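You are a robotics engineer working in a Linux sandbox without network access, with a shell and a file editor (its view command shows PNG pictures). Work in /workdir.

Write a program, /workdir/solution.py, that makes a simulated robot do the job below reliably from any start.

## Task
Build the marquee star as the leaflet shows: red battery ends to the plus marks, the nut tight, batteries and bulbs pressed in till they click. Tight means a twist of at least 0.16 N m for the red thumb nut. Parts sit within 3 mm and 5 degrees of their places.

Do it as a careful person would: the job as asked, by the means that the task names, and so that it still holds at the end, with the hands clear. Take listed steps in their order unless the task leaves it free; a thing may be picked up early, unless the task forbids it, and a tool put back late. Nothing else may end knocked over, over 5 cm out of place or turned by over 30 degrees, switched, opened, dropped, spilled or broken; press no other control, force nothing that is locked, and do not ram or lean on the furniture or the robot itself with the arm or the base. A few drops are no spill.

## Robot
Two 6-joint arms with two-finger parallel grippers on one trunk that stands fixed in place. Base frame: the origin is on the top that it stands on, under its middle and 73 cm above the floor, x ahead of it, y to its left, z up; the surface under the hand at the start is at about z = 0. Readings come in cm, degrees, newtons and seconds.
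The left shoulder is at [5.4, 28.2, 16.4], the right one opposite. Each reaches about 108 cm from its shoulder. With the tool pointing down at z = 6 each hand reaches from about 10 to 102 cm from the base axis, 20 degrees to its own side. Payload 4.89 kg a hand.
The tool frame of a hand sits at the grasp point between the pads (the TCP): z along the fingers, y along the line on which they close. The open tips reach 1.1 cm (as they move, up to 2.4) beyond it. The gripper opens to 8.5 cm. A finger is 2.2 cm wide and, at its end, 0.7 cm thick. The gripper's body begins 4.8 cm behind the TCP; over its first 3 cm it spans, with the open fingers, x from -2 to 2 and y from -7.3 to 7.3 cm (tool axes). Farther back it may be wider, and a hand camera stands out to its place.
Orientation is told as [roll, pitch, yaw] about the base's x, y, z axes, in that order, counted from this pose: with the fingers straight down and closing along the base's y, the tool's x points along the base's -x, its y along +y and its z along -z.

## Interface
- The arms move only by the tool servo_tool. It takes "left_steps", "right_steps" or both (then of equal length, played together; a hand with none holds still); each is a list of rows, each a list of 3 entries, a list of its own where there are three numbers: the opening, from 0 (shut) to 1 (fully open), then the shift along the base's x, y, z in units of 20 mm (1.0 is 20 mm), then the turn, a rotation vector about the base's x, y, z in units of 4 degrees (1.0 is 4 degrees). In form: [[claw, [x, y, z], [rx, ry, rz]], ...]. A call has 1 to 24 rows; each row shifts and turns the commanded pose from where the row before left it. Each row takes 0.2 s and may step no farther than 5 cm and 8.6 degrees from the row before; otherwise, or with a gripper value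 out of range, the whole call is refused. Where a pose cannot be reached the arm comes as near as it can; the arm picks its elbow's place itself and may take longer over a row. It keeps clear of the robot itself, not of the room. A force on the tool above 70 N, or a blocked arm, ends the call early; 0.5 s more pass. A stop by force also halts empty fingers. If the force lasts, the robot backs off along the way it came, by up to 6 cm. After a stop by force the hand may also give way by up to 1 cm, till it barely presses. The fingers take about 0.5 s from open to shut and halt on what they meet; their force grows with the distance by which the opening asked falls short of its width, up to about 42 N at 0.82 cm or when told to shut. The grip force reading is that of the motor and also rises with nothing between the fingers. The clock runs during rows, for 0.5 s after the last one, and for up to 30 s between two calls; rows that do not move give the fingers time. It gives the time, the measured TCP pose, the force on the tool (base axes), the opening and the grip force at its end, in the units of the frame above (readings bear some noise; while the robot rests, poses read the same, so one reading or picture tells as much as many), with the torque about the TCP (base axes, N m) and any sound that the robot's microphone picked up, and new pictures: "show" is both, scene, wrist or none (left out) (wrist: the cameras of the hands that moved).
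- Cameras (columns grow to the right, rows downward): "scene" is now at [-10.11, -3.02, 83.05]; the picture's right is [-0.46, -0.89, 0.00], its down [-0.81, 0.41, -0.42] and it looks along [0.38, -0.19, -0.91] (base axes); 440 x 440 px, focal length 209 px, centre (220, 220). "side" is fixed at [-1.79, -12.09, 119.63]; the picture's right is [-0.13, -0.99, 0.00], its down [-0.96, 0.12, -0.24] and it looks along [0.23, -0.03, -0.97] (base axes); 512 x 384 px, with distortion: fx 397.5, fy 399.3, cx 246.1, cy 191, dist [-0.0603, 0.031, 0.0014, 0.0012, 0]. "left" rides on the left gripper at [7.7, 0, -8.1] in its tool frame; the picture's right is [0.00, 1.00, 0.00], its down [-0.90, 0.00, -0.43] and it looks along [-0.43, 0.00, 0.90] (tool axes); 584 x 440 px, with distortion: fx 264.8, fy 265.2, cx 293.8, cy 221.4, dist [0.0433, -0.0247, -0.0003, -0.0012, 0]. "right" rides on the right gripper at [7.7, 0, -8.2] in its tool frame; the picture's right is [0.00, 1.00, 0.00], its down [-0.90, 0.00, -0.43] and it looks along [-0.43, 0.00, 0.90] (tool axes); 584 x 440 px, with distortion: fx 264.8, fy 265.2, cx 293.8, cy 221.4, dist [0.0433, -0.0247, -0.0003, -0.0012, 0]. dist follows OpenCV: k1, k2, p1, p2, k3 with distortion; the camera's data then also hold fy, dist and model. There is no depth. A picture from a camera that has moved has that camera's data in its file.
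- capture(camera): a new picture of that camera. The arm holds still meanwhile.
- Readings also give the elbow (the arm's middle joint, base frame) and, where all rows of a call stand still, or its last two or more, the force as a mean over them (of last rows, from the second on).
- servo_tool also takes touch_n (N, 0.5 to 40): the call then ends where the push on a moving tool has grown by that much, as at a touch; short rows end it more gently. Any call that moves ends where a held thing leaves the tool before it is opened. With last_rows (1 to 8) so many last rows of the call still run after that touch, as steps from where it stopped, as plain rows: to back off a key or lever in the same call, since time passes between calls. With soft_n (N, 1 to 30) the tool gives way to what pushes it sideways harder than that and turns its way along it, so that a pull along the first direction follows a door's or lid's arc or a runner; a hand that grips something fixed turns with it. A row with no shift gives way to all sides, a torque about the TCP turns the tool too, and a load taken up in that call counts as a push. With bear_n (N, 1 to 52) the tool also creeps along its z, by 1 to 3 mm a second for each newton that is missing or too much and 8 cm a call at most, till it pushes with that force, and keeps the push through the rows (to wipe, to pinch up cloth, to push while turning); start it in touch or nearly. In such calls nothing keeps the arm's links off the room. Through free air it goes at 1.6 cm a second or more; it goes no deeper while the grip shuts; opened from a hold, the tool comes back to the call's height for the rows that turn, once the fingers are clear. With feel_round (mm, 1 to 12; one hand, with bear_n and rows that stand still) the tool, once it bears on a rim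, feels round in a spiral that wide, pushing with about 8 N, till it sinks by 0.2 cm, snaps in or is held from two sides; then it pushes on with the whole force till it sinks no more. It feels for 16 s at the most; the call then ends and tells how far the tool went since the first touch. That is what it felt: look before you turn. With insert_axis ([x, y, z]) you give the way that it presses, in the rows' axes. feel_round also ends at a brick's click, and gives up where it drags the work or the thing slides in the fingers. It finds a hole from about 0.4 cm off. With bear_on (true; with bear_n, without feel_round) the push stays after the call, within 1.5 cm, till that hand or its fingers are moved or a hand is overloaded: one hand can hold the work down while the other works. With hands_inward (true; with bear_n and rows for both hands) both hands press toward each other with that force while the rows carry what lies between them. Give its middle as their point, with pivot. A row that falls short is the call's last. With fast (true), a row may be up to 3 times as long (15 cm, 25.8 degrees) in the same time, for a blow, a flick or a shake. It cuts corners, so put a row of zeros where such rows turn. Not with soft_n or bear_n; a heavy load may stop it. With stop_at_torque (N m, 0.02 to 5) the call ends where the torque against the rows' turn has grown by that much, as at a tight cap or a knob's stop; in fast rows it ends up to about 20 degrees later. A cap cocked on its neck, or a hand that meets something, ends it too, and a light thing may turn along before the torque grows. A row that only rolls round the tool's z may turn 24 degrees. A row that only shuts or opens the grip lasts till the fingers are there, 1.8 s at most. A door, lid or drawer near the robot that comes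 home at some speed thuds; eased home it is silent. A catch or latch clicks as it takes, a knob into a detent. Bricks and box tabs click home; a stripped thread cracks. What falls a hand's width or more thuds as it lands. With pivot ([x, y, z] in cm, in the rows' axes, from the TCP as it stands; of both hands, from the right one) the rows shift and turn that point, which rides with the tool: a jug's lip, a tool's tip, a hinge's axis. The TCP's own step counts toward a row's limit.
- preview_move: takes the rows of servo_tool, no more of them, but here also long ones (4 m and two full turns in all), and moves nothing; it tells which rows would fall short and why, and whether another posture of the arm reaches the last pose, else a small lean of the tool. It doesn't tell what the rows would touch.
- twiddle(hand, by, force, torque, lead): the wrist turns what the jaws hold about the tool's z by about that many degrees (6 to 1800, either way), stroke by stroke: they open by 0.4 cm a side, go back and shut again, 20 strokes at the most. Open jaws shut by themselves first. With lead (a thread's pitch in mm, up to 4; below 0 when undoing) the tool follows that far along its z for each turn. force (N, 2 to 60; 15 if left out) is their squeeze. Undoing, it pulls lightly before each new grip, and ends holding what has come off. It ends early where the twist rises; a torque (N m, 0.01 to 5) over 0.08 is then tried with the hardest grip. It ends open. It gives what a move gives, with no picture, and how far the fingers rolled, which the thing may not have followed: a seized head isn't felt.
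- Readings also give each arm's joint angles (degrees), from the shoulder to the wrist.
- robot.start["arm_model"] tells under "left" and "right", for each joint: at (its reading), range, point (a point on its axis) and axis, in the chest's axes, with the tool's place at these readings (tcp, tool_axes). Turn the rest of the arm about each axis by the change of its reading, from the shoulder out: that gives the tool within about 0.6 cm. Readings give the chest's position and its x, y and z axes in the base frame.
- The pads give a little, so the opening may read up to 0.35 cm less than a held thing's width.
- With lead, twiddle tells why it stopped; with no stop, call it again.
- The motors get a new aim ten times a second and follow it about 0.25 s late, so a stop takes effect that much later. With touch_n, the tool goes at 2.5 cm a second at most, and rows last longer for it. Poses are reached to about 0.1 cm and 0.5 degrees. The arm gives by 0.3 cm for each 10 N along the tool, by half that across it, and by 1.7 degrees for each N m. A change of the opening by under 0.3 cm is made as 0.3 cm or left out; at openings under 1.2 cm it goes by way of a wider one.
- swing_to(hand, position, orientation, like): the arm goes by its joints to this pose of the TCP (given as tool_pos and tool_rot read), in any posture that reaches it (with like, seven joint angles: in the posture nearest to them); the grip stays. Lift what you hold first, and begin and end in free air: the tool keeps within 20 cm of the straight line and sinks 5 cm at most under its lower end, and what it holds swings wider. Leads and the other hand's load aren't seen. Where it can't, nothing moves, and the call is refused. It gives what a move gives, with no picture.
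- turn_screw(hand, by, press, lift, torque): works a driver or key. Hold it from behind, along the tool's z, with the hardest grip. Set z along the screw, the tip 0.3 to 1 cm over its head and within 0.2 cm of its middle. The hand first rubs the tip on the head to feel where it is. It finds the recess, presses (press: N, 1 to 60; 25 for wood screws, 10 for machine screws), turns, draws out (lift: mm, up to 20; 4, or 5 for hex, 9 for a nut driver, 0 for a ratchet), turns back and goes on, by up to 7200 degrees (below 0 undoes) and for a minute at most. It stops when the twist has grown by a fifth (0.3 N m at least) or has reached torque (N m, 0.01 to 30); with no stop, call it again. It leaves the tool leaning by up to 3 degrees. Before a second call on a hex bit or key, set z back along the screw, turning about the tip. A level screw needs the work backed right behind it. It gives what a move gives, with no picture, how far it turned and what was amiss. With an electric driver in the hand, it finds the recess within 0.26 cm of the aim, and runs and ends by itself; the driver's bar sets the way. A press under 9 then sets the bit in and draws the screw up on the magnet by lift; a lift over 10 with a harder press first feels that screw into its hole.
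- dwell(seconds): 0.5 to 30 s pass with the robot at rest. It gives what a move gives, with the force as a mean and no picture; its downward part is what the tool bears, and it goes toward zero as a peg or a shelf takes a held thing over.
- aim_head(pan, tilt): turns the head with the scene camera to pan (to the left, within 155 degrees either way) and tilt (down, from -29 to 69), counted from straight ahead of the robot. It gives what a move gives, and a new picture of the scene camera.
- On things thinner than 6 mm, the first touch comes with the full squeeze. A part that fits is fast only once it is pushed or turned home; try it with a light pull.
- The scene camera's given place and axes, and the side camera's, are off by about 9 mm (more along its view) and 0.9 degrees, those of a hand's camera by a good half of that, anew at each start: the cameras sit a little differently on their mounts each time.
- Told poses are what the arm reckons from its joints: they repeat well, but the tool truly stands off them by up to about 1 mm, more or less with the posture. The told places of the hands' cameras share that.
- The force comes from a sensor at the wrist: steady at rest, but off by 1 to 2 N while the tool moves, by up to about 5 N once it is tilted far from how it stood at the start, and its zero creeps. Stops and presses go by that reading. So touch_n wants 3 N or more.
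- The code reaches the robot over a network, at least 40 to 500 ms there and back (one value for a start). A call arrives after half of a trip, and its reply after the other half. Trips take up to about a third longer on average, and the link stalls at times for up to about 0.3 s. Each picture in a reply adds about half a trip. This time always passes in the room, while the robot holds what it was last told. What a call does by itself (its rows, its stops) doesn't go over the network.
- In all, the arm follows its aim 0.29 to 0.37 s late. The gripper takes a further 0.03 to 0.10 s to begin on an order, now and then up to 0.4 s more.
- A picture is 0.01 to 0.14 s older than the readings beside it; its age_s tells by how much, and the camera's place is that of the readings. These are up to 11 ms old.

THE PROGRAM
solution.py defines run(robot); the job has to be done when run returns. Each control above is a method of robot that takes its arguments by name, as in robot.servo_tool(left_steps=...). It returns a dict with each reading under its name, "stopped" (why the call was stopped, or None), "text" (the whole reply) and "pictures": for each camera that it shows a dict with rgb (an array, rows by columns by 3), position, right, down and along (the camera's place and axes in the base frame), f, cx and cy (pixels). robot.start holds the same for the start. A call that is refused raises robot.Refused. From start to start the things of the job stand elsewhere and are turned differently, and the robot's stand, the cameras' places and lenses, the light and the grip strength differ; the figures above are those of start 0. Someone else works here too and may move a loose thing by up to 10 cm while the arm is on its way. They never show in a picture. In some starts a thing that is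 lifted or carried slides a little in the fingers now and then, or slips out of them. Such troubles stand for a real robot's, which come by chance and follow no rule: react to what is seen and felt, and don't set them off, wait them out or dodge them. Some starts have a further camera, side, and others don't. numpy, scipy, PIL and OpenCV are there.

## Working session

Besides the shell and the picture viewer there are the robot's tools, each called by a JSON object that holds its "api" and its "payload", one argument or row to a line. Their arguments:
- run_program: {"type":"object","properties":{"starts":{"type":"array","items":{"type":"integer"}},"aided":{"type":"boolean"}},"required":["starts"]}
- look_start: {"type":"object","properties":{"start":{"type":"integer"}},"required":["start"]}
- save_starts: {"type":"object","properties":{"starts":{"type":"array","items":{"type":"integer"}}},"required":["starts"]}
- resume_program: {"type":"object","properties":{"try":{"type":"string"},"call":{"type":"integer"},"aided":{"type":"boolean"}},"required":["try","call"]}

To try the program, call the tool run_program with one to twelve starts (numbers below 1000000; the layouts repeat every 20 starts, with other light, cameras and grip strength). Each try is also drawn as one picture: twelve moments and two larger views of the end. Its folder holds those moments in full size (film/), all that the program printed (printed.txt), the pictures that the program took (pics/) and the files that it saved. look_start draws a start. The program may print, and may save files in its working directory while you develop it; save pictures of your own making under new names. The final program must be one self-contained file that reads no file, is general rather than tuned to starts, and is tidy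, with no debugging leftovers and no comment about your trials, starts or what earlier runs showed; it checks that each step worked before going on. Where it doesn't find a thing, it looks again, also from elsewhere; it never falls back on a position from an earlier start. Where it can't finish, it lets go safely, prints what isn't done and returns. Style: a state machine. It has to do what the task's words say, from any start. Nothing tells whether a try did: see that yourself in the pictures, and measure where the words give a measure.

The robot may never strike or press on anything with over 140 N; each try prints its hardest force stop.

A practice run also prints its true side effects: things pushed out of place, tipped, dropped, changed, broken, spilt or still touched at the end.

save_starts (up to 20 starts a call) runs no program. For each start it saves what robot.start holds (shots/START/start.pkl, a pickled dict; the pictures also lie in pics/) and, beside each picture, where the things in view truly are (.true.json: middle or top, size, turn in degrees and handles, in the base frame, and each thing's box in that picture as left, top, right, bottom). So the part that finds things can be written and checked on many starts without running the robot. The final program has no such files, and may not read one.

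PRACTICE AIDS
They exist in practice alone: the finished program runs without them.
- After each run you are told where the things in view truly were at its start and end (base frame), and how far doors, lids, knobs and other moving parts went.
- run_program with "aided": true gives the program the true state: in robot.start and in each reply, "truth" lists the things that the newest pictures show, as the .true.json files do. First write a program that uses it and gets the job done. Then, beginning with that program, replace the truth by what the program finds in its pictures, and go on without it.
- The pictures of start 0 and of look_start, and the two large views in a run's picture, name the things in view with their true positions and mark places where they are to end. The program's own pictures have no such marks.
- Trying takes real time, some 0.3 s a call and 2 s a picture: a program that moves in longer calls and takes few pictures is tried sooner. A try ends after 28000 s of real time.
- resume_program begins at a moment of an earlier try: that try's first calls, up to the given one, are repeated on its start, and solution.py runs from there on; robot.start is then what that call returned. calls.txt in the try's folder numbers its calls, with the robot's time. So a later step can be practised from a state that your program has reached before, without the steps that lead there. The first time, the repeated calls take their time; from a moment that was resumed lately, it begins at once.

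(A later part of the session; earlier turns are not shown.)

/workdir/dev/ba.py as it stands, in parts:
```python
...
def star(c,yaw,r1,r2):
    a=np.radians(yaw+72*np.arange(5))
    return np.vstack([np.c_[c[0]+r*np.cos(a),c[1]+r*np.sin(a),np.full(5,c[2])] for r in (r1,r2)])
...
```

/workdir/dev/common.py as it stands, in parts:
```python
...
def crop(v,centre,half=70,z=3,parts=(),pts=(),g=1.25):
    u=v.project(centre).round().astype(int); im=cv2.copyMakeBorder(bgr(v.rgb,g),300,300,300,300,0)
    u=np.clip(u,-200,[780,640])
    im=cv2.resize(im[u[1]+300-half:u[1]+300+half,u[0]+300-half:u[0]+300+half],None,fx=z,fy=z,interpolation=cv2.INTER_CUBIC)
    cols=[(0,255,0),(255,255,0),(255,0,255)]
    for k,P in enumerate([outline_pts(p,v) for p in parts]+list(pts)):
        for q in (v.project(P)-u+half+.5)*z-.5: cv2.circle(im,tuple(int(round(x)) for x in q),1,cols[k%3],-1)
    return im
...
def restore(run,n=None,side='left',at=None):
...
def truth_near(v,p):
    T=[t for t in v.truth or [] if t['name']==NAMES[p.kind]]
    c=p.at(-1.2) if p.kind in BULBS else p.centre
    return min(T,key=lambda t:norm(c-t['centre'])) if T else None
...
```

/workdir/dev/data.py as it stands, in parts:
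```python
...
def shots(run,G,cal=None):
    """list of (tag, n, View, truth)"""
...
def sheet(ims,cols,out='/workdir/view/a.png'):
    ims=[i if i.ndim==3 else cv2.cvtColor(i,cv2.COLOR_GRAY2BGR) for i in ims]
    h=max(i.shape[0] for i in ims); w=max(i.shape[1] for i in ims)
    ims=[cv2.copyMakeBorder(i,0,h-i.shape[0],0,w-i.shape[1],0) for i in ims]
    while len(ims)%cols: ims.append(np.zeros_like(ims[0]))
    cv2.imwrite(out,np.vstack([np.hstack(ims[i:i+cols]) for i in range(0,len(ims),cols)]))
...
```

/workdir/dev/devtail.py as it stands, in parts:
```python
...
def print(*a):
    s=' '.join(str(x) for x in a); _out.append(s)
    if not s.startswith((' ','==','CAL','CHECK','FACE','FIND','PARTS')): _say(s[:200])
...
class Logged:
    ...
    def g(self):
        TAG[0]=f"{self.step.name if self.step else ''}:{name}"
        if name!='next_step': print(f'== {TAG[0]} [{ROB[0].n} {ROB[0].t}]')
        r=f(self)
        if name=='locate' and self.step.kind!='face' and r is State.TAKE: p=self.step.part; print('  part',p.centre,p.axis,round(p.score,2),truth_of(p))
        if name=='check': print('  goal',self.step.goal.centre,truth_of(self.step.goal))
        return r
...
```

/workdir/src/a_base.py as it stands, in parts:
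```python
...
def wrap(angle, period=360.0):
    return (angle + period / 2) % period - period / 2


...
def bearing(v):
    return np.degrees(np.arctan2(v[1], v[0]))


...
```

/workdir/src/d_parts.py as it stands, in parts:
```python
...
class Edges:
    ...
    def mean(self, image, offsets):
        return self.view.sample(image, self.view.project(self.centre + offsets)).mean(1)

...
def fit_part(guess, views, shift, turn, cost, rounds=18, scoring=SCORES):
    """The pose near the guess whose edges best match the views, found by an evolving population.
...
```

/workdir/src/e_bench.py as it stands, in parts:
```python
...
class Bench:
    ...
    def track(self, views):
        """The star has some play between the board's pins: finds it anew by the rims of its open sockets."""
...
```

```bash
cd /workdir && python - <<'E'
import pickle,glob,numpy as np
for run in sorted(glob.glob('runs/01[247]_*')):
    log=pickle.load(open(run+'/log.pkl','rb'))
    L=[(n,kw,r) for n,tag,name,kw,r in log if tag=='keeper:take' and name=='servo_tool']
    if len(L)<3: continue
    (_,_,a),(_,_,b),(n,_,c)=L[-3:]
    tr=lambda r,k:[(t['centre'],t['yaw'],t.get('tilt')) for t in r.get('truth') or [] if k in t['name']][:1]
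    print(run[5:],np.round(np.subtract(b['left_tool_pos'],a['left_tool_pos']),2),'F',np.round(np.subtract(b['left_wrist_force'],a['left_wrist_force']),1),'M',np.round(np.subtract(b['left_moment'],a['left_moment']),2),'rot',b['left_tool_rot'],c['text'].partition('heard')[2][:20].split('\n')[0],tr(b,'keeper'))
    if run.endswith('33'):
        for r in (a,b,c): print('   ',tr(r,'board'),tr(r,'shell'),tr(r,'keeper'),r['left_tool_pos'],r['left_tool_rot'])
E
```

```text
012_start13 [ 0.02 -0.04  0.04] F [ 0.  -2.4  0.4] M [-0.09  0.05  0.05] rot [-0.3, -0.2, -0.2]  [([25.2, 15.5, 1.9], -90.0, 0)]
012_start2 [-0.02  0.06  0.01] F [-2.6  1.4  0.6] M [0.14 0.04 0.02] rot [0.2, 0.0, -0.2]  [([25.2, 5.5, 1.9], -90.0, 0)]
012_start6 [-0.04  0.08 -0.01] F [-0.5  2.6  1.5] M [0.18 0.03 0.01] rot [0.1, -0.2, -0.2]  [([25.2, 5.5, 1.9], -90.0, 0)]
014_start0 [ 0.01 -0.09  0.03] F [ 0.5 -3.   0. ] M [-0.06  0.05 -0.01] rot [-0.5, -0.2, -0.4]  [([20.2, 10.5, 1.9], -91.0, 0)]
014_start1 [-0.01  0.07  0.02] F [-0.3  2.6  0.4] M [ 0.08 -0.01 -0.02] rot [0.1, -0.1, 0.2]  [([25.2, 15.5, 1.9], -90.0, 0)]
014_start2 [-0.02  0.09  0.  ] F [-0.7  3.1  0.5] M [ 0.11 -0.04 -0.03] rot [0.2, 0.1, 0.2]  [([25.2, 5.5, 1.9], -90.0, 0)]
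014_start4 [-0.01  0.04  0.  ] F [-0.2  2.3 -0.4] M [ 0.02 -0.03 -0.03] rot [0.2, 0.1, 0.1]  [([25.2, 15.5, 1.9], -90.0, 0)]
014_start5 [0. 0. 0.] F [ 0.  -0.1  0.2] M [ 0.02 -0.01  0.  ] rot [0.1, 0.0, 0.0]  [([25.2, 25.4, 1.9], -90.0, 0)]
014_start9 [ 0.   -0.03  0.02] F [ 0.2 -2.4  0.4] M [0.04 0.05 0.01] rot [0.0, 0.0, 0.3]  [([25.2, 15.5, 1.9], -90.0, 0)]
017_start21 [-0.04  0.07  0.  ] F [-0.1  4.1  0.7] M [-0.1  -0.01  0.02] rot [0.2, -0.2, -0.2]  [([25.2, 15.5, 1.9], -90.0, 0)]
017_start22 [-0.01  0.1  -0.04] F [0.2 0.9 0.1] M [ 0.05  0.   -0.01] rot [-0.1, 0.0, 0.0]  [([25.2, 5.5, 1.9], -90.0, 0)]
017_start23 [-0.03  0.07 -0.01] F [-0.3  2.8  0.8] M [ 0.08 -0.01 -0.01] rot [0.0, 0.0, 0.2]  [([25.2, 5.5, 1.9], -90.0, 0)]
017_start24 [-0.01 -0.01  0.01] F [-0.3 -0.7  0.8] M [ 0.04 -0.01 -0.04] rot [-0.2, 0.2, 0.2]  [([25.2, 15.5, 2.0], -90.0, 0)]
017_start26 [ 0.03 -0.11  0.03] F [ 0.6 -2.9 -0.2] M [-0.04  0.03 -0.03] rot [-0.2, 0.1, 0.4]  [([25.2, 5.5, 2.0], -90.0, 0)]
017_start27 [-0.02 -0.04  0.14] F [-1.6  0.1  4.7] M [-0.08 -0.08 -0.01] rot [-0.1, 0.2, -0.2]  [([25.2, 15.6, 2.1], -90.0, 0)]
017_start28 [-0.01  0.1   0.02] F [0.6 3.  0.7] M [ 0.05  0.06 -0.04] rot [0.1, 0.0, -0.1]  [([20.2, 5.5, 1.9], -90.0, 0)]
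017_start30 [-0.02  0.07  0.05] F [-0.2  2.2  1.1] M [ 0.18  0.04 -0.05] rot [0.2, 0.2, 0.0]  [([25.2, 15.5, 2.0], -90.0, 0)]
017_start31 [-0.02  0.02  0.03] F [-0.3  0.7  1. ] M [ 0.09  0.04 -0.03] rot [-0.1, 0.4, 0.0]  [([25.2, 15.5, 1.9], -90.0, 0)]
017_start32 [-0.04  0.11 -0.02] F [-1.2  3.2  0.5] M [ 0.04 -0.05  0.03] rot [0.1, 0.1, 0.1]  [([25.2, 15.5, 1.9], -90.0, 0)]
017_start33 [0.01 0.06 0.  ] F [-0.3  3.2  1. ] M [0.09 0.03 0.03] rot [-0.1, -0.3, 0.1]  [([25.2, 15.5, 1.9], -90.0, 0)]
    [] [] [([25.2, 15.5, 1.9], -90.0, 0)] [25.22, 15.44, 3.63] [-0.2, -0.3, 0.1]
    [] [] [([25.2, 15.5, 1.9], -90.0, 0)] [25.23, 15.5, 3.63] [-0.1, -0.3, 0.1]
    [] [] [([25.2, 15.4, 7.5], -90.0, 0)] [25.23, 15.42, 9.17] [-0.2, -0.3, 0.1]
017_start34 [0.01 0.01 0.2 ] F [-0.7  1.2  6.8] M [ 0.02  0.07 -0.01] rot [-0.1, 0.1, 0.0]  [([25.2, 15.4, 2.1], -90.0, 0)]
```

```bash
cd /workdir && python - <<'E'
import pickle,glob,numpy as np
for run in ['017_start22','017_start27','017_start23','017_start28','014_start5','014_start9','014_start0']:
    log=pickle.load(open(f'runs/{run}/log.pkl','rb')); last=None; out=[]
    for n,tag,name,kw,r in log:
        T=r.get('truth') or []
        k=[t for t in T if 'keeper' in t['name'] and abs(t['centre'][2]-3)<.5]; s=[t for t in T if 'shell' in t['name']]
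        if k:
            cur=(k[0]['yaw'],s[0]['yaw'] if s else last[1] if last else None)
            if cur!=last: out.append(f"{n}:{tag.replace('thumb ','').replace('star ','')}{cur}")
            last=cur
    print(run,*out[:9])
E
```

```text
017_start22 116:keeper:fit(-91.0, None) 117:keeper:fit(-94.0, None) 202:nut:fit(-95.0, None) 204:nut:fit(-96.0, None) 417:gold bulb 3:fit(-95.0, None)
017_start27 102:keeper:fit(-90.0, None) 104:keeper:fit(-92.0, None) 181:nut:fit(-94.0, None) 183:nut:fit(-93.0, None) 185:nut:fit(-94.0, None) 481:gold bulb 4:fit(-93.0, None)
017_start23 188:keeper:fit(-89.0, None) 190:keeper:fit(-90.0, None) 274:nut:fit(-91.0, None) 276:nut:fit(-88.0, None) 278:nut:fit(-92.0, None) 384:red bulb 4:fit(-91.0, None)
017_start28 170:keeper:fit(-91.0, None) 246:nut:fit(-92.0, None) 249:nut:fit(-93.0, None) 309:red bulb 2:fit(-92.0, None) 437:gold bulb 1:fit(-91.0, None)
014_start5 101:keeper:fit(-90.0, None) 183:nut:fit(-91.0, None) 187:nut:fit(-92.0, None) 206:red bulb 1:fit(-90.0, None) 366:red bulb 5:fit(-91.0, None) 551:gold bulb 4:fit(-90.0, None)
014_start9 207:keeper:fit(-90.0, None) 208:keeper:fit(-91.0, None) 278:nut:fit(-92.0, None) 281:nut:fit(-91.0, None) 282:nut:fit(-89.0, None) 284:nut:fit(-93.0, None) 447:red bulb 3:fit(-91.0, None) 494:red bulb 4:fit(-90.0, None) 554:red bulb 5:fit(-91.0, None)
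014_start0 119:keeper:fit(-90.0, None) 120:keeper:fit(-91.0, None) 152:face:fit(-90.0, None) 178:rosette:fit(-91.0, None) 200:nut:fit(-92.0, None) 202:nut:fit(-90.0, None) 204:nut:fit(-93.0, None) 246:red bulb 1:fit(-90.0, None) 361:red bulb 2:fit(-91.0, None)
```

```bash
cd /workdir && python - <<'E'
import pickle,glob,numpy as np
for run in ['017_start22','017_start27','017_start33','017_start26']:
    log=pickle.load(open(f'runs/{run}/log.pkl','rb')); print(run)
    for n,tag,name,kw,r in log:
        if tag=='keeper:fit' and name=='servo_tool':
            T=r.get('truth') or []
            k=[(t['centre'],t['yaw'],t['tilt']) for t in T if 'keeper' in t['name']]; b=[t['yaw'] for t in T if 'teal' in t['name']]
            print(' ',n,[x for x in kw if x not in('left_steps','show','insert_axis')],r['left_tool_pos'],r['left_tool_rot'],r['left_wrist_force'],k,b)
E
cat > dev/t26.py <<'E'
from common import *
ims=[]
for run in sorted(glob.glob('runs/01[47]_*')):
    run=run[5:]; V,_=shots(run,G); vs=[v for v in V if v.tag=='keeper:check'][-2:]
    w,step=restore(run,vs[0].n); w.bench.track(vs); g=step.goal; t=truth_near(vs[0],g)
    a=fit_part(g,vs,.25,.08,lambda k,c,ax:5*np.abs(ax[:,2])+.5*np.abs(c[:,2]-g.centre[2]))
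    bs=[x['yaw'] for x in vs[0].truth if 'teal' in x['name']]
    print(run,'fit',round(wrap(bearing(a.axis),180),1),'true',t['yaw']+90,'star',round(w.bench.star.yaw,1),np.mean(bs)+90,a.score.round(2),a.centre-g.centre)
    if run in('017_start22','017_start30','017_start26'): ims+=[crop(v,g.centre,60,3,[a],g=1.6) for v in vs]
sheet(ims,3)
E
python dev/t26.py | grep -v TRACK
```

```text
017_start22
  114 [] [33.1, -32.02, 10.68] [0.0, 0.3, 0.0] [0.2, -0.4, 0.4] [([33.2, -32.0, 8.7], -90.0, 0)] [-90.0, -91.0]
  115 [] [33.18, -31.94, 10.69] [-0.3, 3.7, -1.0] [-0.4, -0.1, 0.3] [([33.2, -31.9, 8.7], -91.0, 4)] [-90.0, -91.0]
  116 ['touch_n'] [33.26, -31.99, 5.1] [-0.3, 3.6, -1.0] [-0.8, 0.2, 2.5] [([33.2, -32.0, 3.1], -91.0, 4)] [-90.0, -91.0]
  117 [] [33.24, -31.96, 4.93] [-0.2, 3.7, -1.2] [0.0, -0.4, 0.3] [([33.3, -31.9, 3.0], -94.0, 0)] [-90.0, -91.0]
  118 [] [33.22, -31.94, 10.43] [-0.1, 3.7, -1.2] [-0.3, -0.1, -0.7] [([33.3, -31.9, 3.0], -94.0, 0)] [-90.0, -91.0]
017_start27
  99 [] [33.11, -21.88, 10.78] [0.0, 0.1, -0.1] [-0.2, -0.3, 0.2] [([33.1, -21.9, 8.8], -90.0, 0)] [-91.0, -91.0]
  100 [] [33.27, -21.95, 10.71] [-0.3, 3.7, -0.2] [0.0, 0.3, 0.1] [([33.2, -22.0, 8.8], -90.0, 4)] [-91.0, -91.0]
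  101 ['touch_n'] [33.28, -21.99, 5.52] [-0.3, 3.7, -0.2] [0.2, -0.1, 0.3] [([33.2, -22.0, 3.6], -90.0, 4)] [-91.0, -91.0]
  102 ['bear_n', 'feel_round'] [33.25, -22.16, 4.96] [-0.2, 2.6, -0.1] [0.4, -0.1, 0.4] [([33.2, -22.2, 3.1], -90.0, 2)] [-91.0, -91.0]
  103 ['touch_n'] [33.24, -22.16, 4.97] [-0.2, 2.6, -0.1] [0.2, 0.2, 0.1] [([33.2, -22.2, 3.1], -90.0, 2)] [-91.0, -91.0]
  104 [] [33.24, -22.16, 4.97] [-0.2, 2.6, -0.1] [0.1, 0.2, -0.4] [([33.2, -22.2, 3.0], -92.0, 0)] [-91.0, -91.0]
  105 [] [33.22, -22.16, 10.51] [-0.2, 2.6, -0.1] [0.0, -0.2, -0.2] [([33.2, -22.2, 3.0], -92.0, 0)] [-91.0, -91.0]
017_start33
  103 [] [33.23, -22.0, 10.71] [0.0, 0.2, 0.1] [-0.1, 0.6, 0.7] [([33.2, -22.0, 9.0], -90.0, 0)] [-91.0, -90.0]
  104 [] [33.45, -21.86, 10.59] [-0.3, 3.1, -0.5] [-0.2, 0.2, 0.5] [([33.3, -21.9, 8.9], -90.0, 3)] [-91.0, -90.0]
  105 ['touch_n'] [33.48, -21.91, 5.24] [-0.3, 3.1, -0.5] [0.3, 0.4, 1.0] [([33.3, -21.9, 3.5], -90.0, 4)] [-91.0, -90.0]
  106 ['bear_n', 'feel_round'] [33.14, -22.19, 4.74] [1.1, 1.4, 0.4] [0.7, 1.3, 1.0] [([33.1, -22.1, 3.1], -90.0, 2)] [-92.0, -91.0]
  107 ['touch_n'] [33.16, -22.2, 4.85] [1.1, 1.5, 0.4] [0.4, 0.6, 0.0] [([33.1, -22.1, 3.2], -90.0, 2)] [-92.0, -91.0]
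  108 [] [33.16, -22.2, 4.85] [1.1, 1.5, 0.4] [0.6, 0.6, 0.1] [([33.1, -22.1, 3.0], -89.0, 1)] [-92.0, -91.0]
  109 [] [33.11, -22.12, 10.39] [1.1, 1.5, 0.4] [0.3, 0.2, -0.9] [([33.1, -22.1, 3.0], -89.0, 1)] [-92.0, -91.0]
017_start26
  98 [] [33.23, -31.85, 10.69] [0.1, 0.4, 0.0] [-0.7, 1.2, 0.1] [([33.1, -31.8, 8.9], -90.0, 0)] [-90.0, -90.0]
  99 [] [33.38, -31.9, 10.62] [0.1, 2.9, -1.2] [-1.0, 0.5, -0.4] [([33.2, -31.9, 8.8], -91.0, 3)] [-90.0, -90.0]
  100 ['touch_n'] [33.4, -31.9, 4.88] [0.0, 2.9, -1.2] [-0.6, 0.6, 0.3] [([33.2, -31.9, 3.1], -91.0, 3)] [-90.0, -90.0]
  101 [] [33.41, -31.9, 4.87] [0.0, 2.9, -1.2] [-0.7, 0.7, -0.4] [([33.2, -31.9, 3.0], -92.0, 0)] [-90.0, -90.0]
  102 [] [33.4, -31.9, 10.36] [0.1, 2.9, -1.2] [-0.6, 0.3, -1.4] [([33.2, -31.9, 3.0], -92.0, 0)] [-90.0, -90.0]
014_start0 fit 1.3 true -1.0 star 0.1 0.0 0.48 [ 0.05 -0.05 -0.  ]
014_start1 fit -0.5 true 2.0 star 0.0 0.0 0.51 [ 0.    0.04 -0.  ]
014_start2 fit 1.2 true 1.0 star 0.0 0.0 0.5 [ 0.   -0.03 -0.  ]
014_start4 fit 1.4 true -1.0 star 0.2 0.5 0.49 [ 0.05 -0.03  0.  ]
014_start5 fit 0.2 true 0.0 star 0.2 0.0 0.56 [0. 0. 0.]
014_start9 fit 1.7 true -1.0 star 0.0 -0.5 0.52 [0.05 0.   0.  ]
017_start21 fit 1.1 true -2.0 star 0.1 -0.5 0.53 [0.05 0.02 0.  ]
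017_start22 fit -2.2 true -4.0 star -0.1 -0.5 0.5 [ 0.04 -0.03  0.  ]
017_start23 fit 0.6 true 0.0 star -0.2 1.0 0.45 [ 0.04 -0.03 -0.  ]
017_start24 fit -0.2 true 0.0 star -0.1 -0.5 0.51 [0.01 0.05 0.  ]
017_start26 fit 0.3 true -2.0 star 0.0 0.0 0.51 [ 0.06 -0.04  0.  ]
017_start27 fit -1.6 true -2.0 star 0.0 -1.0 0.51 [ 0.04 -0.   -0.  ]
017_start28 fit -0.0 true -1.0 star 0.2 1.5 0.5 [ 0.01 -0.03  0.  ]
017_start30 fit 2.1 true 1.0 star 0.4 0.0 0.47 [0.02 0.   0.  ]
017_start31 fit 1.5 true -1.0 star -0.0 0.0 0.51 [ 0.04  0.02 -0.  ]
017_start32 fit -0.4 true 0.0 star -0.1 -0.5 0.5 [-0.01  0.07 -0.  ]
017_start33 fit 1.1 true 1.0 star -0.4 -1.5 0.51 [-0.02 -0.04 -0.  ]
017_start34 fit -0.1 true 0.0 star -0.1 0.0 0.52 [ 0.03 -0.    0.  ]
```

View /workdir/view/a.png

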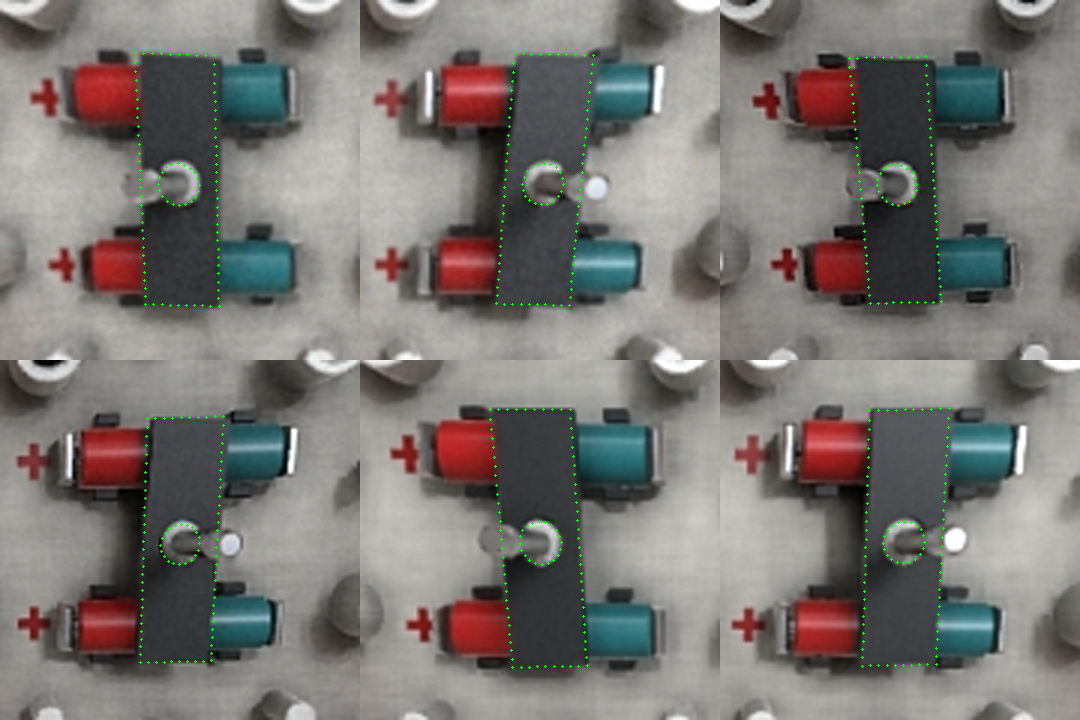

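```bash
cd /workdir; wc -l src/*; cat src/h_steps.py
```

```text
  125 src/a_base.py
  165 src/b_arm.py
  206 src/c_view.py
  197 src/d_parts.py
  192 src/e_bench.py
   71 src/f_grasp.py
  179 src/g_worker.py
  402 src/h_steps.py
  196 src/i_job.py
 1733 total
# ---------------------------------------------------------------- the steps of the leaflet

class Step:
    """Puts one loose part at its goal. The kinds differ in how they go in and in how they are made fast."""
    side = "left"
    entry = STUD_TOP        # the height at which the part begins to go in
    rim_depth = np.inf      # down to this depth it may catch on a rim
    proud = 0.0             # how far over its goal it rests before it is made fast
    lift_range = 0.8        # how much higher it may be let go where the fingers need the room
    spare = 0.5             # how far the fingers open to let go

    def __init__(self, name, kind, centre, axis):
        self.name, self.kind, self.centre, self.axis = name, kind, vec(*centre), vec(*axis)
        self.part = self.worker = self.arm = self.bench = None
        self.arrived = self.fast = False

    def begin(self, worker):
        self.worker, self.arm, self.bench = worker, worker.arm, worker.bench

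    @property
    def goal(self):
        star = self.bench.star
        return Part(self.kind, star.to_base(self.centre), rotation(star.yaw * UP) @ self.axis)

    def good_grasps(self, part):
        grasps = self.worker.rank(part, fitting_grasps(part), 0.25)
        return grasps if self.kind in BULBS + DISCS else [g for g in grasps if self.seats(part.in_hand(g.pose))]

    def locate(self):
        """Looks closely at a part of this kind: one that lies on the star, else the easiest. Tells if it is there."""
        parts = [(part, self.good_grasps(part)) for part in self.bench.loose if part.kind == self.kind]
        if not parts:
            return False
        part, grasps = min(parts, key=lambda e: (self.bench.off_star(e[0].centre), not e[1], e[0].centre[1]))
        self.part, middle = part, part.balls[:, :3].mean(0)
        yaw = lean_and_yaw(grasps[0].pose.R)[1] if grasps and self.kind not in DISCS else 50 * self.arm.inward
        views = self.worker.look_closely(middle, yaw)
        self.bench.loose.remove(part)
        self.bench.update(views, lambda place: norm(place - middle) < 7.5, self.kind)
        near = [other for other in self.bench.loose if other.kind == self.kind and norm(other.centre - part.centre) < 4]
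        self.part = min(near, key=lambda other: norm(other.centre - part.centre), default=part)
        return bool(near)

    def take(self):
        """Takes the part; tells whether it can go to its goal as it is held."""
        self.arrived = self.fast = False
        if self.worker.take(self.part, self.good_grasps(self.part)):
            return True
        if not self.worker.take(self.part, self.worker.rank(self.part, shifting_grasps(self.part), -0.2)):
            raise OutOfReach(f"the fingers cannot get at the {self.kind}")
        return False

    def lay_aside(self):
        self.arrived = False
        self.worker.lay_aside()

    def seats(self, held):
        """Tool poses at which to let go of the held part, the best first."""
        ranked, lifts = [], self.proud + np.arange(0, self.lift_range + 0.01, 0.1)
        homeward = unit((self.arm.foot - self.goal.centre)[:2] + 40 * EX[:2])
        for pose in seat_poses(held, self.goal):
            if self.worker.awkwardness(pose) < 1:
                rooms = self.worker.room([shifted(pose, lift * UP) for lift in lifts], WIDTHS[self.kind] + self.spare)
                k = int(np.argmax(rooms > min(0.15, rooms.max() - 0.15)))
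                merit = (min(rooms[k:k + 2].max(), 0.8) + 5 * min(rooms[k], 0.15) - 2 * lifts[k] - 0.4 * pose.R[:2, 2] @ homeward
                         - self.worker.awkwardness(pose))
                if rooms[k] > -0.25 and pose.R[2, 2] < -0.55:
                    ranked.append((merit, shifted(pose, lifts[k] * UP)))
        return [pose for _, pose in sorted(ranked, key=lambda entry: -entry[0])]

    def depth(self, pose):
        """How far the held part has gone in when the tool is at this pose."""
        carried = self.worker.held.carried(pose).balls
        return self.entry - (carried[:, 2] - carried[:, 3]).min()

    def above(self, seat):
        return shifted(seat, (self.depth(seat) + 1.3) * UP)

    def bring(self):
        """Holds the part over its goal, as it sits in the fingers now; returns the tool pose at the goal."""
        worker, seat = self.worker, None
        for _ in range(4):
            seats = self.seats(worker.held)
            if not seats:
                break
            if seat:
                seats.sort(key=lambda pose: angle_between(pose.R, seat.R).max())
                if alike(seats[0], seat, 0.7, 6):
                    return seats[0]
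            seat = worker.go_to_first([([self.above(pose), pose], pose) for pose in seats], picture=True)
            if seat is None:
                raise OutOfReach(f"the arm cannot bring the {self.kind} to its place")
            view = self.arm.view()
            worker.look_in_hand(view)
            self.bench.track([view])
        raise Trouble(f"the {self.kind} cannot go in as it is held")

    def sink(self, seat):
        """Lowers the held part to the seat; where it catches on a rim, it feels round for the hole.

        A part that is well in its hole is never pulled back, since the star would come along.
        """
        arm = self.arm
        for force in (4.0, 9.0, 9.0, 9.0):
            touched = arm.feel(Pose(np.r_[arm.aim.p[:2], seat.p[2] - 0.05], arm.aim.R), force)
            self.worker.check_hold()
            if not touched or arm.pose.p[2] < seat.p[2] + 0.25:
                return
            if self.depth(arm.pose) < self.rim_depth:
                arm.follow([arm.aim], bear_n=8, feel_round=4 if force < 5 else 7, insert_axis=[0, 0, -1])
        if self.depth(arm.pose) < 0.9:
            raise Trouble(f"the {self.kind} did not go down into its place")

    def fit(self):
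        seat, clicks = self.bring(), self.arm.clicks
        self.arrived = True
        self.arm.move(self.above(seat))
        self.sink(seat)
        self.fast = self.arm.clicks > clicks
        self.worker.let_go(self.spare, 5.5)

    def secure(self):
        """Makes the part fast. One that is only laid on needs nothing."""

    def reach_down(self, poses, opening):
        """Goes to just over the first of these poses that has room and is in reach, and returns it."""
        self.arm.opening = opening
        poses = [pose for pose in poses
                 if self.worker.awkwardness(pose) < 1 and self.worker.room([shifted(pose, 0.2 * UP)])[0] > 0.1]
        pose = self.worker.go_to_first([([shifted(pose, 2.5 * UP), pose], pose) for pose in poses])
        if pose is None:
            raise OutOfReach(f"the fingers cannot reach down to the {self.name}")
        return pose

    def touch_top(self, height, yaws):
        """Sets the shut fingers on the part, whose top is this high over its middle.

        Returns the height that the tool has when the part is home.
        """
        pose = self.reach_down([Pose(self.goal.centre + (height + tip_reach(0)) * UP, attitude(yaw)) for yaw in yaws], 0.0)
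        self.arm.feel(shifted(pose, -0.35 * UP))
        if not self.arm.stopped or self.arm.pose.p[2] < pose.p[2] - 0.2:
            self.arrived = False
            raise Trouble(f"the fingers found no {self.kind} in its place")
        return pose.p[2]

    def handy_yaws(self):
        return lean_and_yaw(self.arm.aim.R)[1] + vec(0, -30, 30, -60, 60, -90, 90, -135, 135, 180)

    def seen_at_goal(self, shift):
        """The part as it is seen at or near its goal, or None."""
        views = self.worker.look_closely(self.goal.centre, lean_and_yaw(self.arm.aim.R)[1])
        self.bench.track(views)
        part = fit_part(self.goal, views, shift, 0.0 if self.kind in DISCS else shift / 5, lambda *pose: 0)
        print("CHECK", self.name, self.bench.star.from_base(part.centre), part.axis, part.score)
        return part if part.score > 0.5 * LEAST_SCORE[self.kind] else None

    def within(self, part, aside, height, angle):
        if part is None:
            return False
        offset = part.centre - self.goal.centre
        turn = 0 if self.kind in DISCS else wrap(bearing(part.axis) - bearing(self.goal.axis))
        return norm(offset[:2]) < aside and abs(offset[2]) < height and abs(turn) < angle

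    def in_place(self):
        return self.within(self.seen_at_goal(0.25), 0.5, 0.7, 4)

    def near_goal(self):
        """Whether the part sits so near its goal that it only needs to be made fast."""
        return self.arrived and self.in_place()

    def check(self):
        if not self.in_place():
            raise Trouble(f"the {self.kind} is not in its place")
        self.bench.fitted.append(self.goal)


class PressedStep(Step):
    """A part that the shut fingers press in, harder by stages. It is in place when it has clicked at its height."""
    top, forces, rub = 0.0, (), 0.0
    failures = 0

    def secure(self):
        arm = self.arm
        home, clicks = self.touch_top(self.top, self.handy_yaws()), arm.clicks
        if not self.fast or arm.pose.p[2] > home + 0.2:
            for force in self.forces:
                if self.rub and force == self.forces[2]:
                    sway = [shifted(arm.aim, k * self.rub * self.goal.axis) for k in (0, 0, 0, 1, -1, 0)]
                    arm.follow(arm.path(sway, 0.1), bear_n=6)
                arm.follow([arm.aim] * 4, bear_n=force)
                if arm.stopped or (arm.clicks > clicks and arm.pose.p[2] < home + 0.2):
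                    break
            self.fast = arm.pose.p[2] < home + 0.2 and (arm.clicks > clicks or force == self.forces[-1])
        arm.rise(4.0)

    def in_place(self):
        self.failures += not self.fast
        return self.fast


class BatteryStep(PressedStep):
    proud, lift_range, spare = 0.5, 1.0, 0.45
    top, forces, rub = 0.68, (12, 19, 25, 31, 38), 0.25

    def sink(self, seat):
        self.arm.feel(seat, 3.0)
        self.worker.check_hold()
        if self.arm.pose.p[2] > seat.p[2] + 0.9:
            raise Trouble("the battery met something over its clips")

    def handy_yaws(self):
        return self.bench.star.yaw + vec(0, 180, 30, -30)

    def near_goal(self):
        return self.arrived and self.failures != 2 and self.within(self.seen_at_goal(0.5), 0.6, 1.5, 15)


class BulbStep(PressedStep):
    entry, rim_depth, proud, spare = FACE_TOP, 0.45, 0.15, 0.8
    top, forces = 1.1, (13, 22, 28, 34, 40, 46, 52)

    def near_goal(self):
        return self.arrived


class NutStep(Step):
    proud, lift_range = 0.6, 0.2
    TORQUE, PITCH = 0.22, 1.0

    def fit(self):
        seat = self.bring()
        self.arrived = True
        self.arm.move(self.above(seat))
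        self.sink(shifted(seat, -0.1 * UP))
        self.turn_home()

    def turn_home(self):
        """Twiddles the nut down till its twist has risen to the torque wanted."""
        arm = self.arm
        self.worker.held, self.worker.held_width = None, 0.0
        for _ in range(3):
            arm.send("twiddle", hand=arm.side, by=1320, force=20, torque=self.TORQUE, lead=self.PITCH)
            arm.lose_aim()
            arm.opening = arm.width
            if arm.stopped:
                break
        self.fast = arm.stopped and "rose to the torque" in arm.reply["stopped"]
        TORQUE_PROBE(self)
        arm.rise(5.0)
        if not self.fast:
            raise Trouble("the nut did not come tight")

    def secure(self):
        if not self.fast:
            grasps = self.worker.rank(self.goal, fitting_grasps(self.goal), -3)
            pose = self.reach_down([shifted(grasp.pose, 0.2 * UP) for grasp in grasps], WIDTHS["nut"] + 1.2)
            if self.arm.feel(pose):
                raise Trouble("the fingers met something above the nut")
            self.turn_home()

    def near_goal(self):
        return self.arrived and self.within(self.seen_at_goal(0.5), 0.5, 1.4, 180)

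    def in_place(self):
        home = self.touch_top(0.65, self.handy_yaws())
        self.fast = self.arm.pose.p[2] < home + 0.3
        print("CHECK nut top", self.arm.pose.p[2] - home)
        self.arm.rise(4.0)
        return self.fast


class FaceStep(Step):
    """The star face is carried level by its boss. Its pose is that of the middle of its plate's top."""
    side, spare = "right", 0.8
    RINGS = SOCKETS * (EX + EY)

    def __init__(self):
        super().__init__("star face", "face", (0, 0, FACE_TOP), UP)
        self.face = self.in_hand = None

    def measure(self, views, guess, searches=(0.9, 0.4), firmness=0.3):
        """The face's pose near the guess from the coloured rings round its holes, or None."""
        def pose(q):
            return Pose(guess.p + q[:3], rotation(q[3:]) @ guess.R)

        def misfit(q):
            places = pose(q).p + self.RINGS @ pose(q).R.T
            return np.concatenate([view.project(places[k]) - pixel for view, k, pixel in rings] + [firmness * q])

        q = np.zeros(6)
        for search in searches:
            places = pose(q).p + self.RINGS @ pose(q).R.T
            rings = [(view, k, find_ring(view, view.ink, places[k], search)) for view in views for k in range(len(places))]
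            rings = [ring for ring in rings if ring[2] is not None]
            if len(rings) < 4 * len(views) or not rings:
                return None
            q = least_squares(misfit, q, loss="cauchy", f_scale=1.0).x
        print("FACE", len(rings), q, np.median(np.abs(misfit(q))))
        return pose(q)

    def locate(self):
        outline = np.vstack([circle(centre, 0.72, 16) for centre in self.RINGS])
        places = [self.bench.tray.to_base(vec(x, y, 0)) for x, y in ((-2, -32), (-2, -48), (-2, -14), (10, -38), (-14, -38))]
        for place in ([self.face.p] if self.face else []) + places + [self.bench.tray.origin]:
            for view, height in product(self.worker.look(place * (EX + EY), 32, 0), (1.2, 2.8, 4.4)):
                frame, score = find_star(view, np.maximum(view.red, view.gold), height, outline)
                print("FIND FACE", frame, score)
                rough = self.measure([view], Pose(frame.origin + height * UP, rotation(frame.yaw * UP)), (1.2, 0.9), 0.1)
                self.face = rough and self.measure(self.worker.look(rough.p, 24, 0, (4.5, -4.5)), rough, firmness=0.1)
                if self.face:
                    return True
        return False

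    def take(self):
        arm, face = self.arm, self.face
        self.arrived = False
        yaws = sorted((bearing(face.R[:, 0]) + 72 * k for k in range(5)), key=lambda yaw: abs(wrap(yaw - 10)))
        lean = rotation(swing(UP, face.R[:, 2]))
        grasps = [grasp_at(face.p + 0.7 * face.R[:, 2], lean @ attitude(yaw), WIDTHS["face"], 0, 0.5, 0) for yaw in yaws]
        arm.opening = 4.4
        grasp = self.worker.go_to_first([([shifted(g.pose, 4 * UP), g.pose], g) for g in grasps[:3]])
        if grasp is None:
            raise OutOfReach("the star face is out of reach")
        if arm.feel(grasp.pose) and arm.pose.p[2] > grasp.pose.p[2] + 0.3:
            raise Trouble("the fingers met something above the star face")
        arm.grip(0.0)
        if abs(arm.width + 0.1 - grasp.width) > 0.35:
            raise Trouble("the fingers did not close on the boss of the star face")
        self.worker.held_width = grasp.width
        self.in_hand = Pose((face.p - grasp.pose.p) @ grasp.pose.R, grasp.pose.R.T @ face.R)
        arm.rise(self.above(self.seat()).p[2] - arm.aim.p[2])
        self.worker.check_hold()
        return True

    def lay_aside(self):
        """Lays the face back on the board beside the tray."""
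        self.arrived = False
        seat, place = self.seat(), self.bench.tray.to_base(vec(-1, -29, BOARD_TOP + 0.3))
        self.arm.rise(max(self.above(seat).p[2] - self.arm.aim.p[2], 0.5))
        self.carry(shifted(self.above(seat), (place - self.goal.centre) * (EX + EY)))
        self.arm.feel(shifted(seat, place - self.goal.centre), 3.0)
        self.worker.let_go(self.spare, 5.5)
        self.face = Pose(place, self.face.R)

    def seat(self):
        face_yaw = bearing(self.arm.aim.R @ self.in_hand.R[:, 0])
        R = rotation((face_yaw + wrap(self.bench.star.yaw - face_yaw, 72)) * UP) @ self.in_hand.R.T
        return Pose(self.goal.centre - R @ self.in_hand.p, R)

    def above(self, seat):
        return shifted(seat, (self.entry + 1.5 - FACE_TOP) * UP)

    def carry(self, goal):
        """Carries the face level, in a bow round the arm's own foot."""
        here = self.arm.aim
        middle = vec(max(34.0, (here.p[0] + goal.p[0]) / 2), (here.p[1] + goal.p[1]) / 2, max(here.p[2], goal.p[2]))
        self.arm.move(Pose(middle, here.R), at_height(goal, middle[2]), goal, step=2.0, picture=True)

    def bring(self):
        arm, seat = self.arm, self.seat()
        self.carry(self.above(seat))
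        for _ in range(4):
            self.worker.check_hold()
            view = arm.view()
            face = self.measure([view], Pose(view.tool.p + view.tool.R @ self.in_hand.p, view.tool.R @ self.in_hand.R),
                                (1.2, 0.9, 0.4), 0.3)
            if face is None:
                break
            self.in_hand = Pose((face.p - view.tool.p) @ view.tool.R, view.tool.R.T @ face.R)
            before, seat = seat, self.seat()
            if alike(before, seat, 0.3, 2):
                return seat
            arm.move(self.above(seat), picture=True)
        raise Trouble("the star face does not sit well in the fingers")

    def in_place(self):
        star = self.bench.star
        views = self.worker.look(self.goal.centre, 22, 0, (4.5, -4.5))
        face = self.measure(views, Pose(self.goal.centre, rotation(star.yaw * UP)), firmness=0.1)
        if face is None:
            return False
        print("CHECK face", star.from_base(face.p), rotation_vector(face.R))
        self.face, offset = face, face.p - self.goal.centre
        return norm(offset[:2]) < 0.7 and abs(offset[2]) < 0.2 and angle_between(face.R[:, 2], UP) < 1.0

    def check(self):
        if not self.in_place():
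            raise Trouble("the star face does not lie in the tray")
        self.bench.star = Frame(self.face.p - FACE_TOP * UP, bearing(self.face.R[:, 0]))
        self.bench.face_on = True


def leaflet():
    steps = [BatteryStep(f"{which} battery", "battery", (x, 0.1, 2.1), -EY) for which, x in (("first", -2.03), ("second", 2.03))]
    steps += [Step("keeper", "keeper", (0, 0, 3.03), EX), FaceStep(), Step("rosette", "rosette", (0, 0, 5.55), UP),
              NutStep("thumb nut", "nut", (0, 0, 6.65), UP)]
    for kind, sockets in zip(BULBS, (SOCKETS[:5], SOCKETS[5:])):
        steps += [BulbStep(f"{kind} {n + 1}", kind, (*sockets[k, :2], FACE_TOP + 1.5), UP) for n, k in enumerate((3, 4, 2, 0, 1))]
    return steps
```

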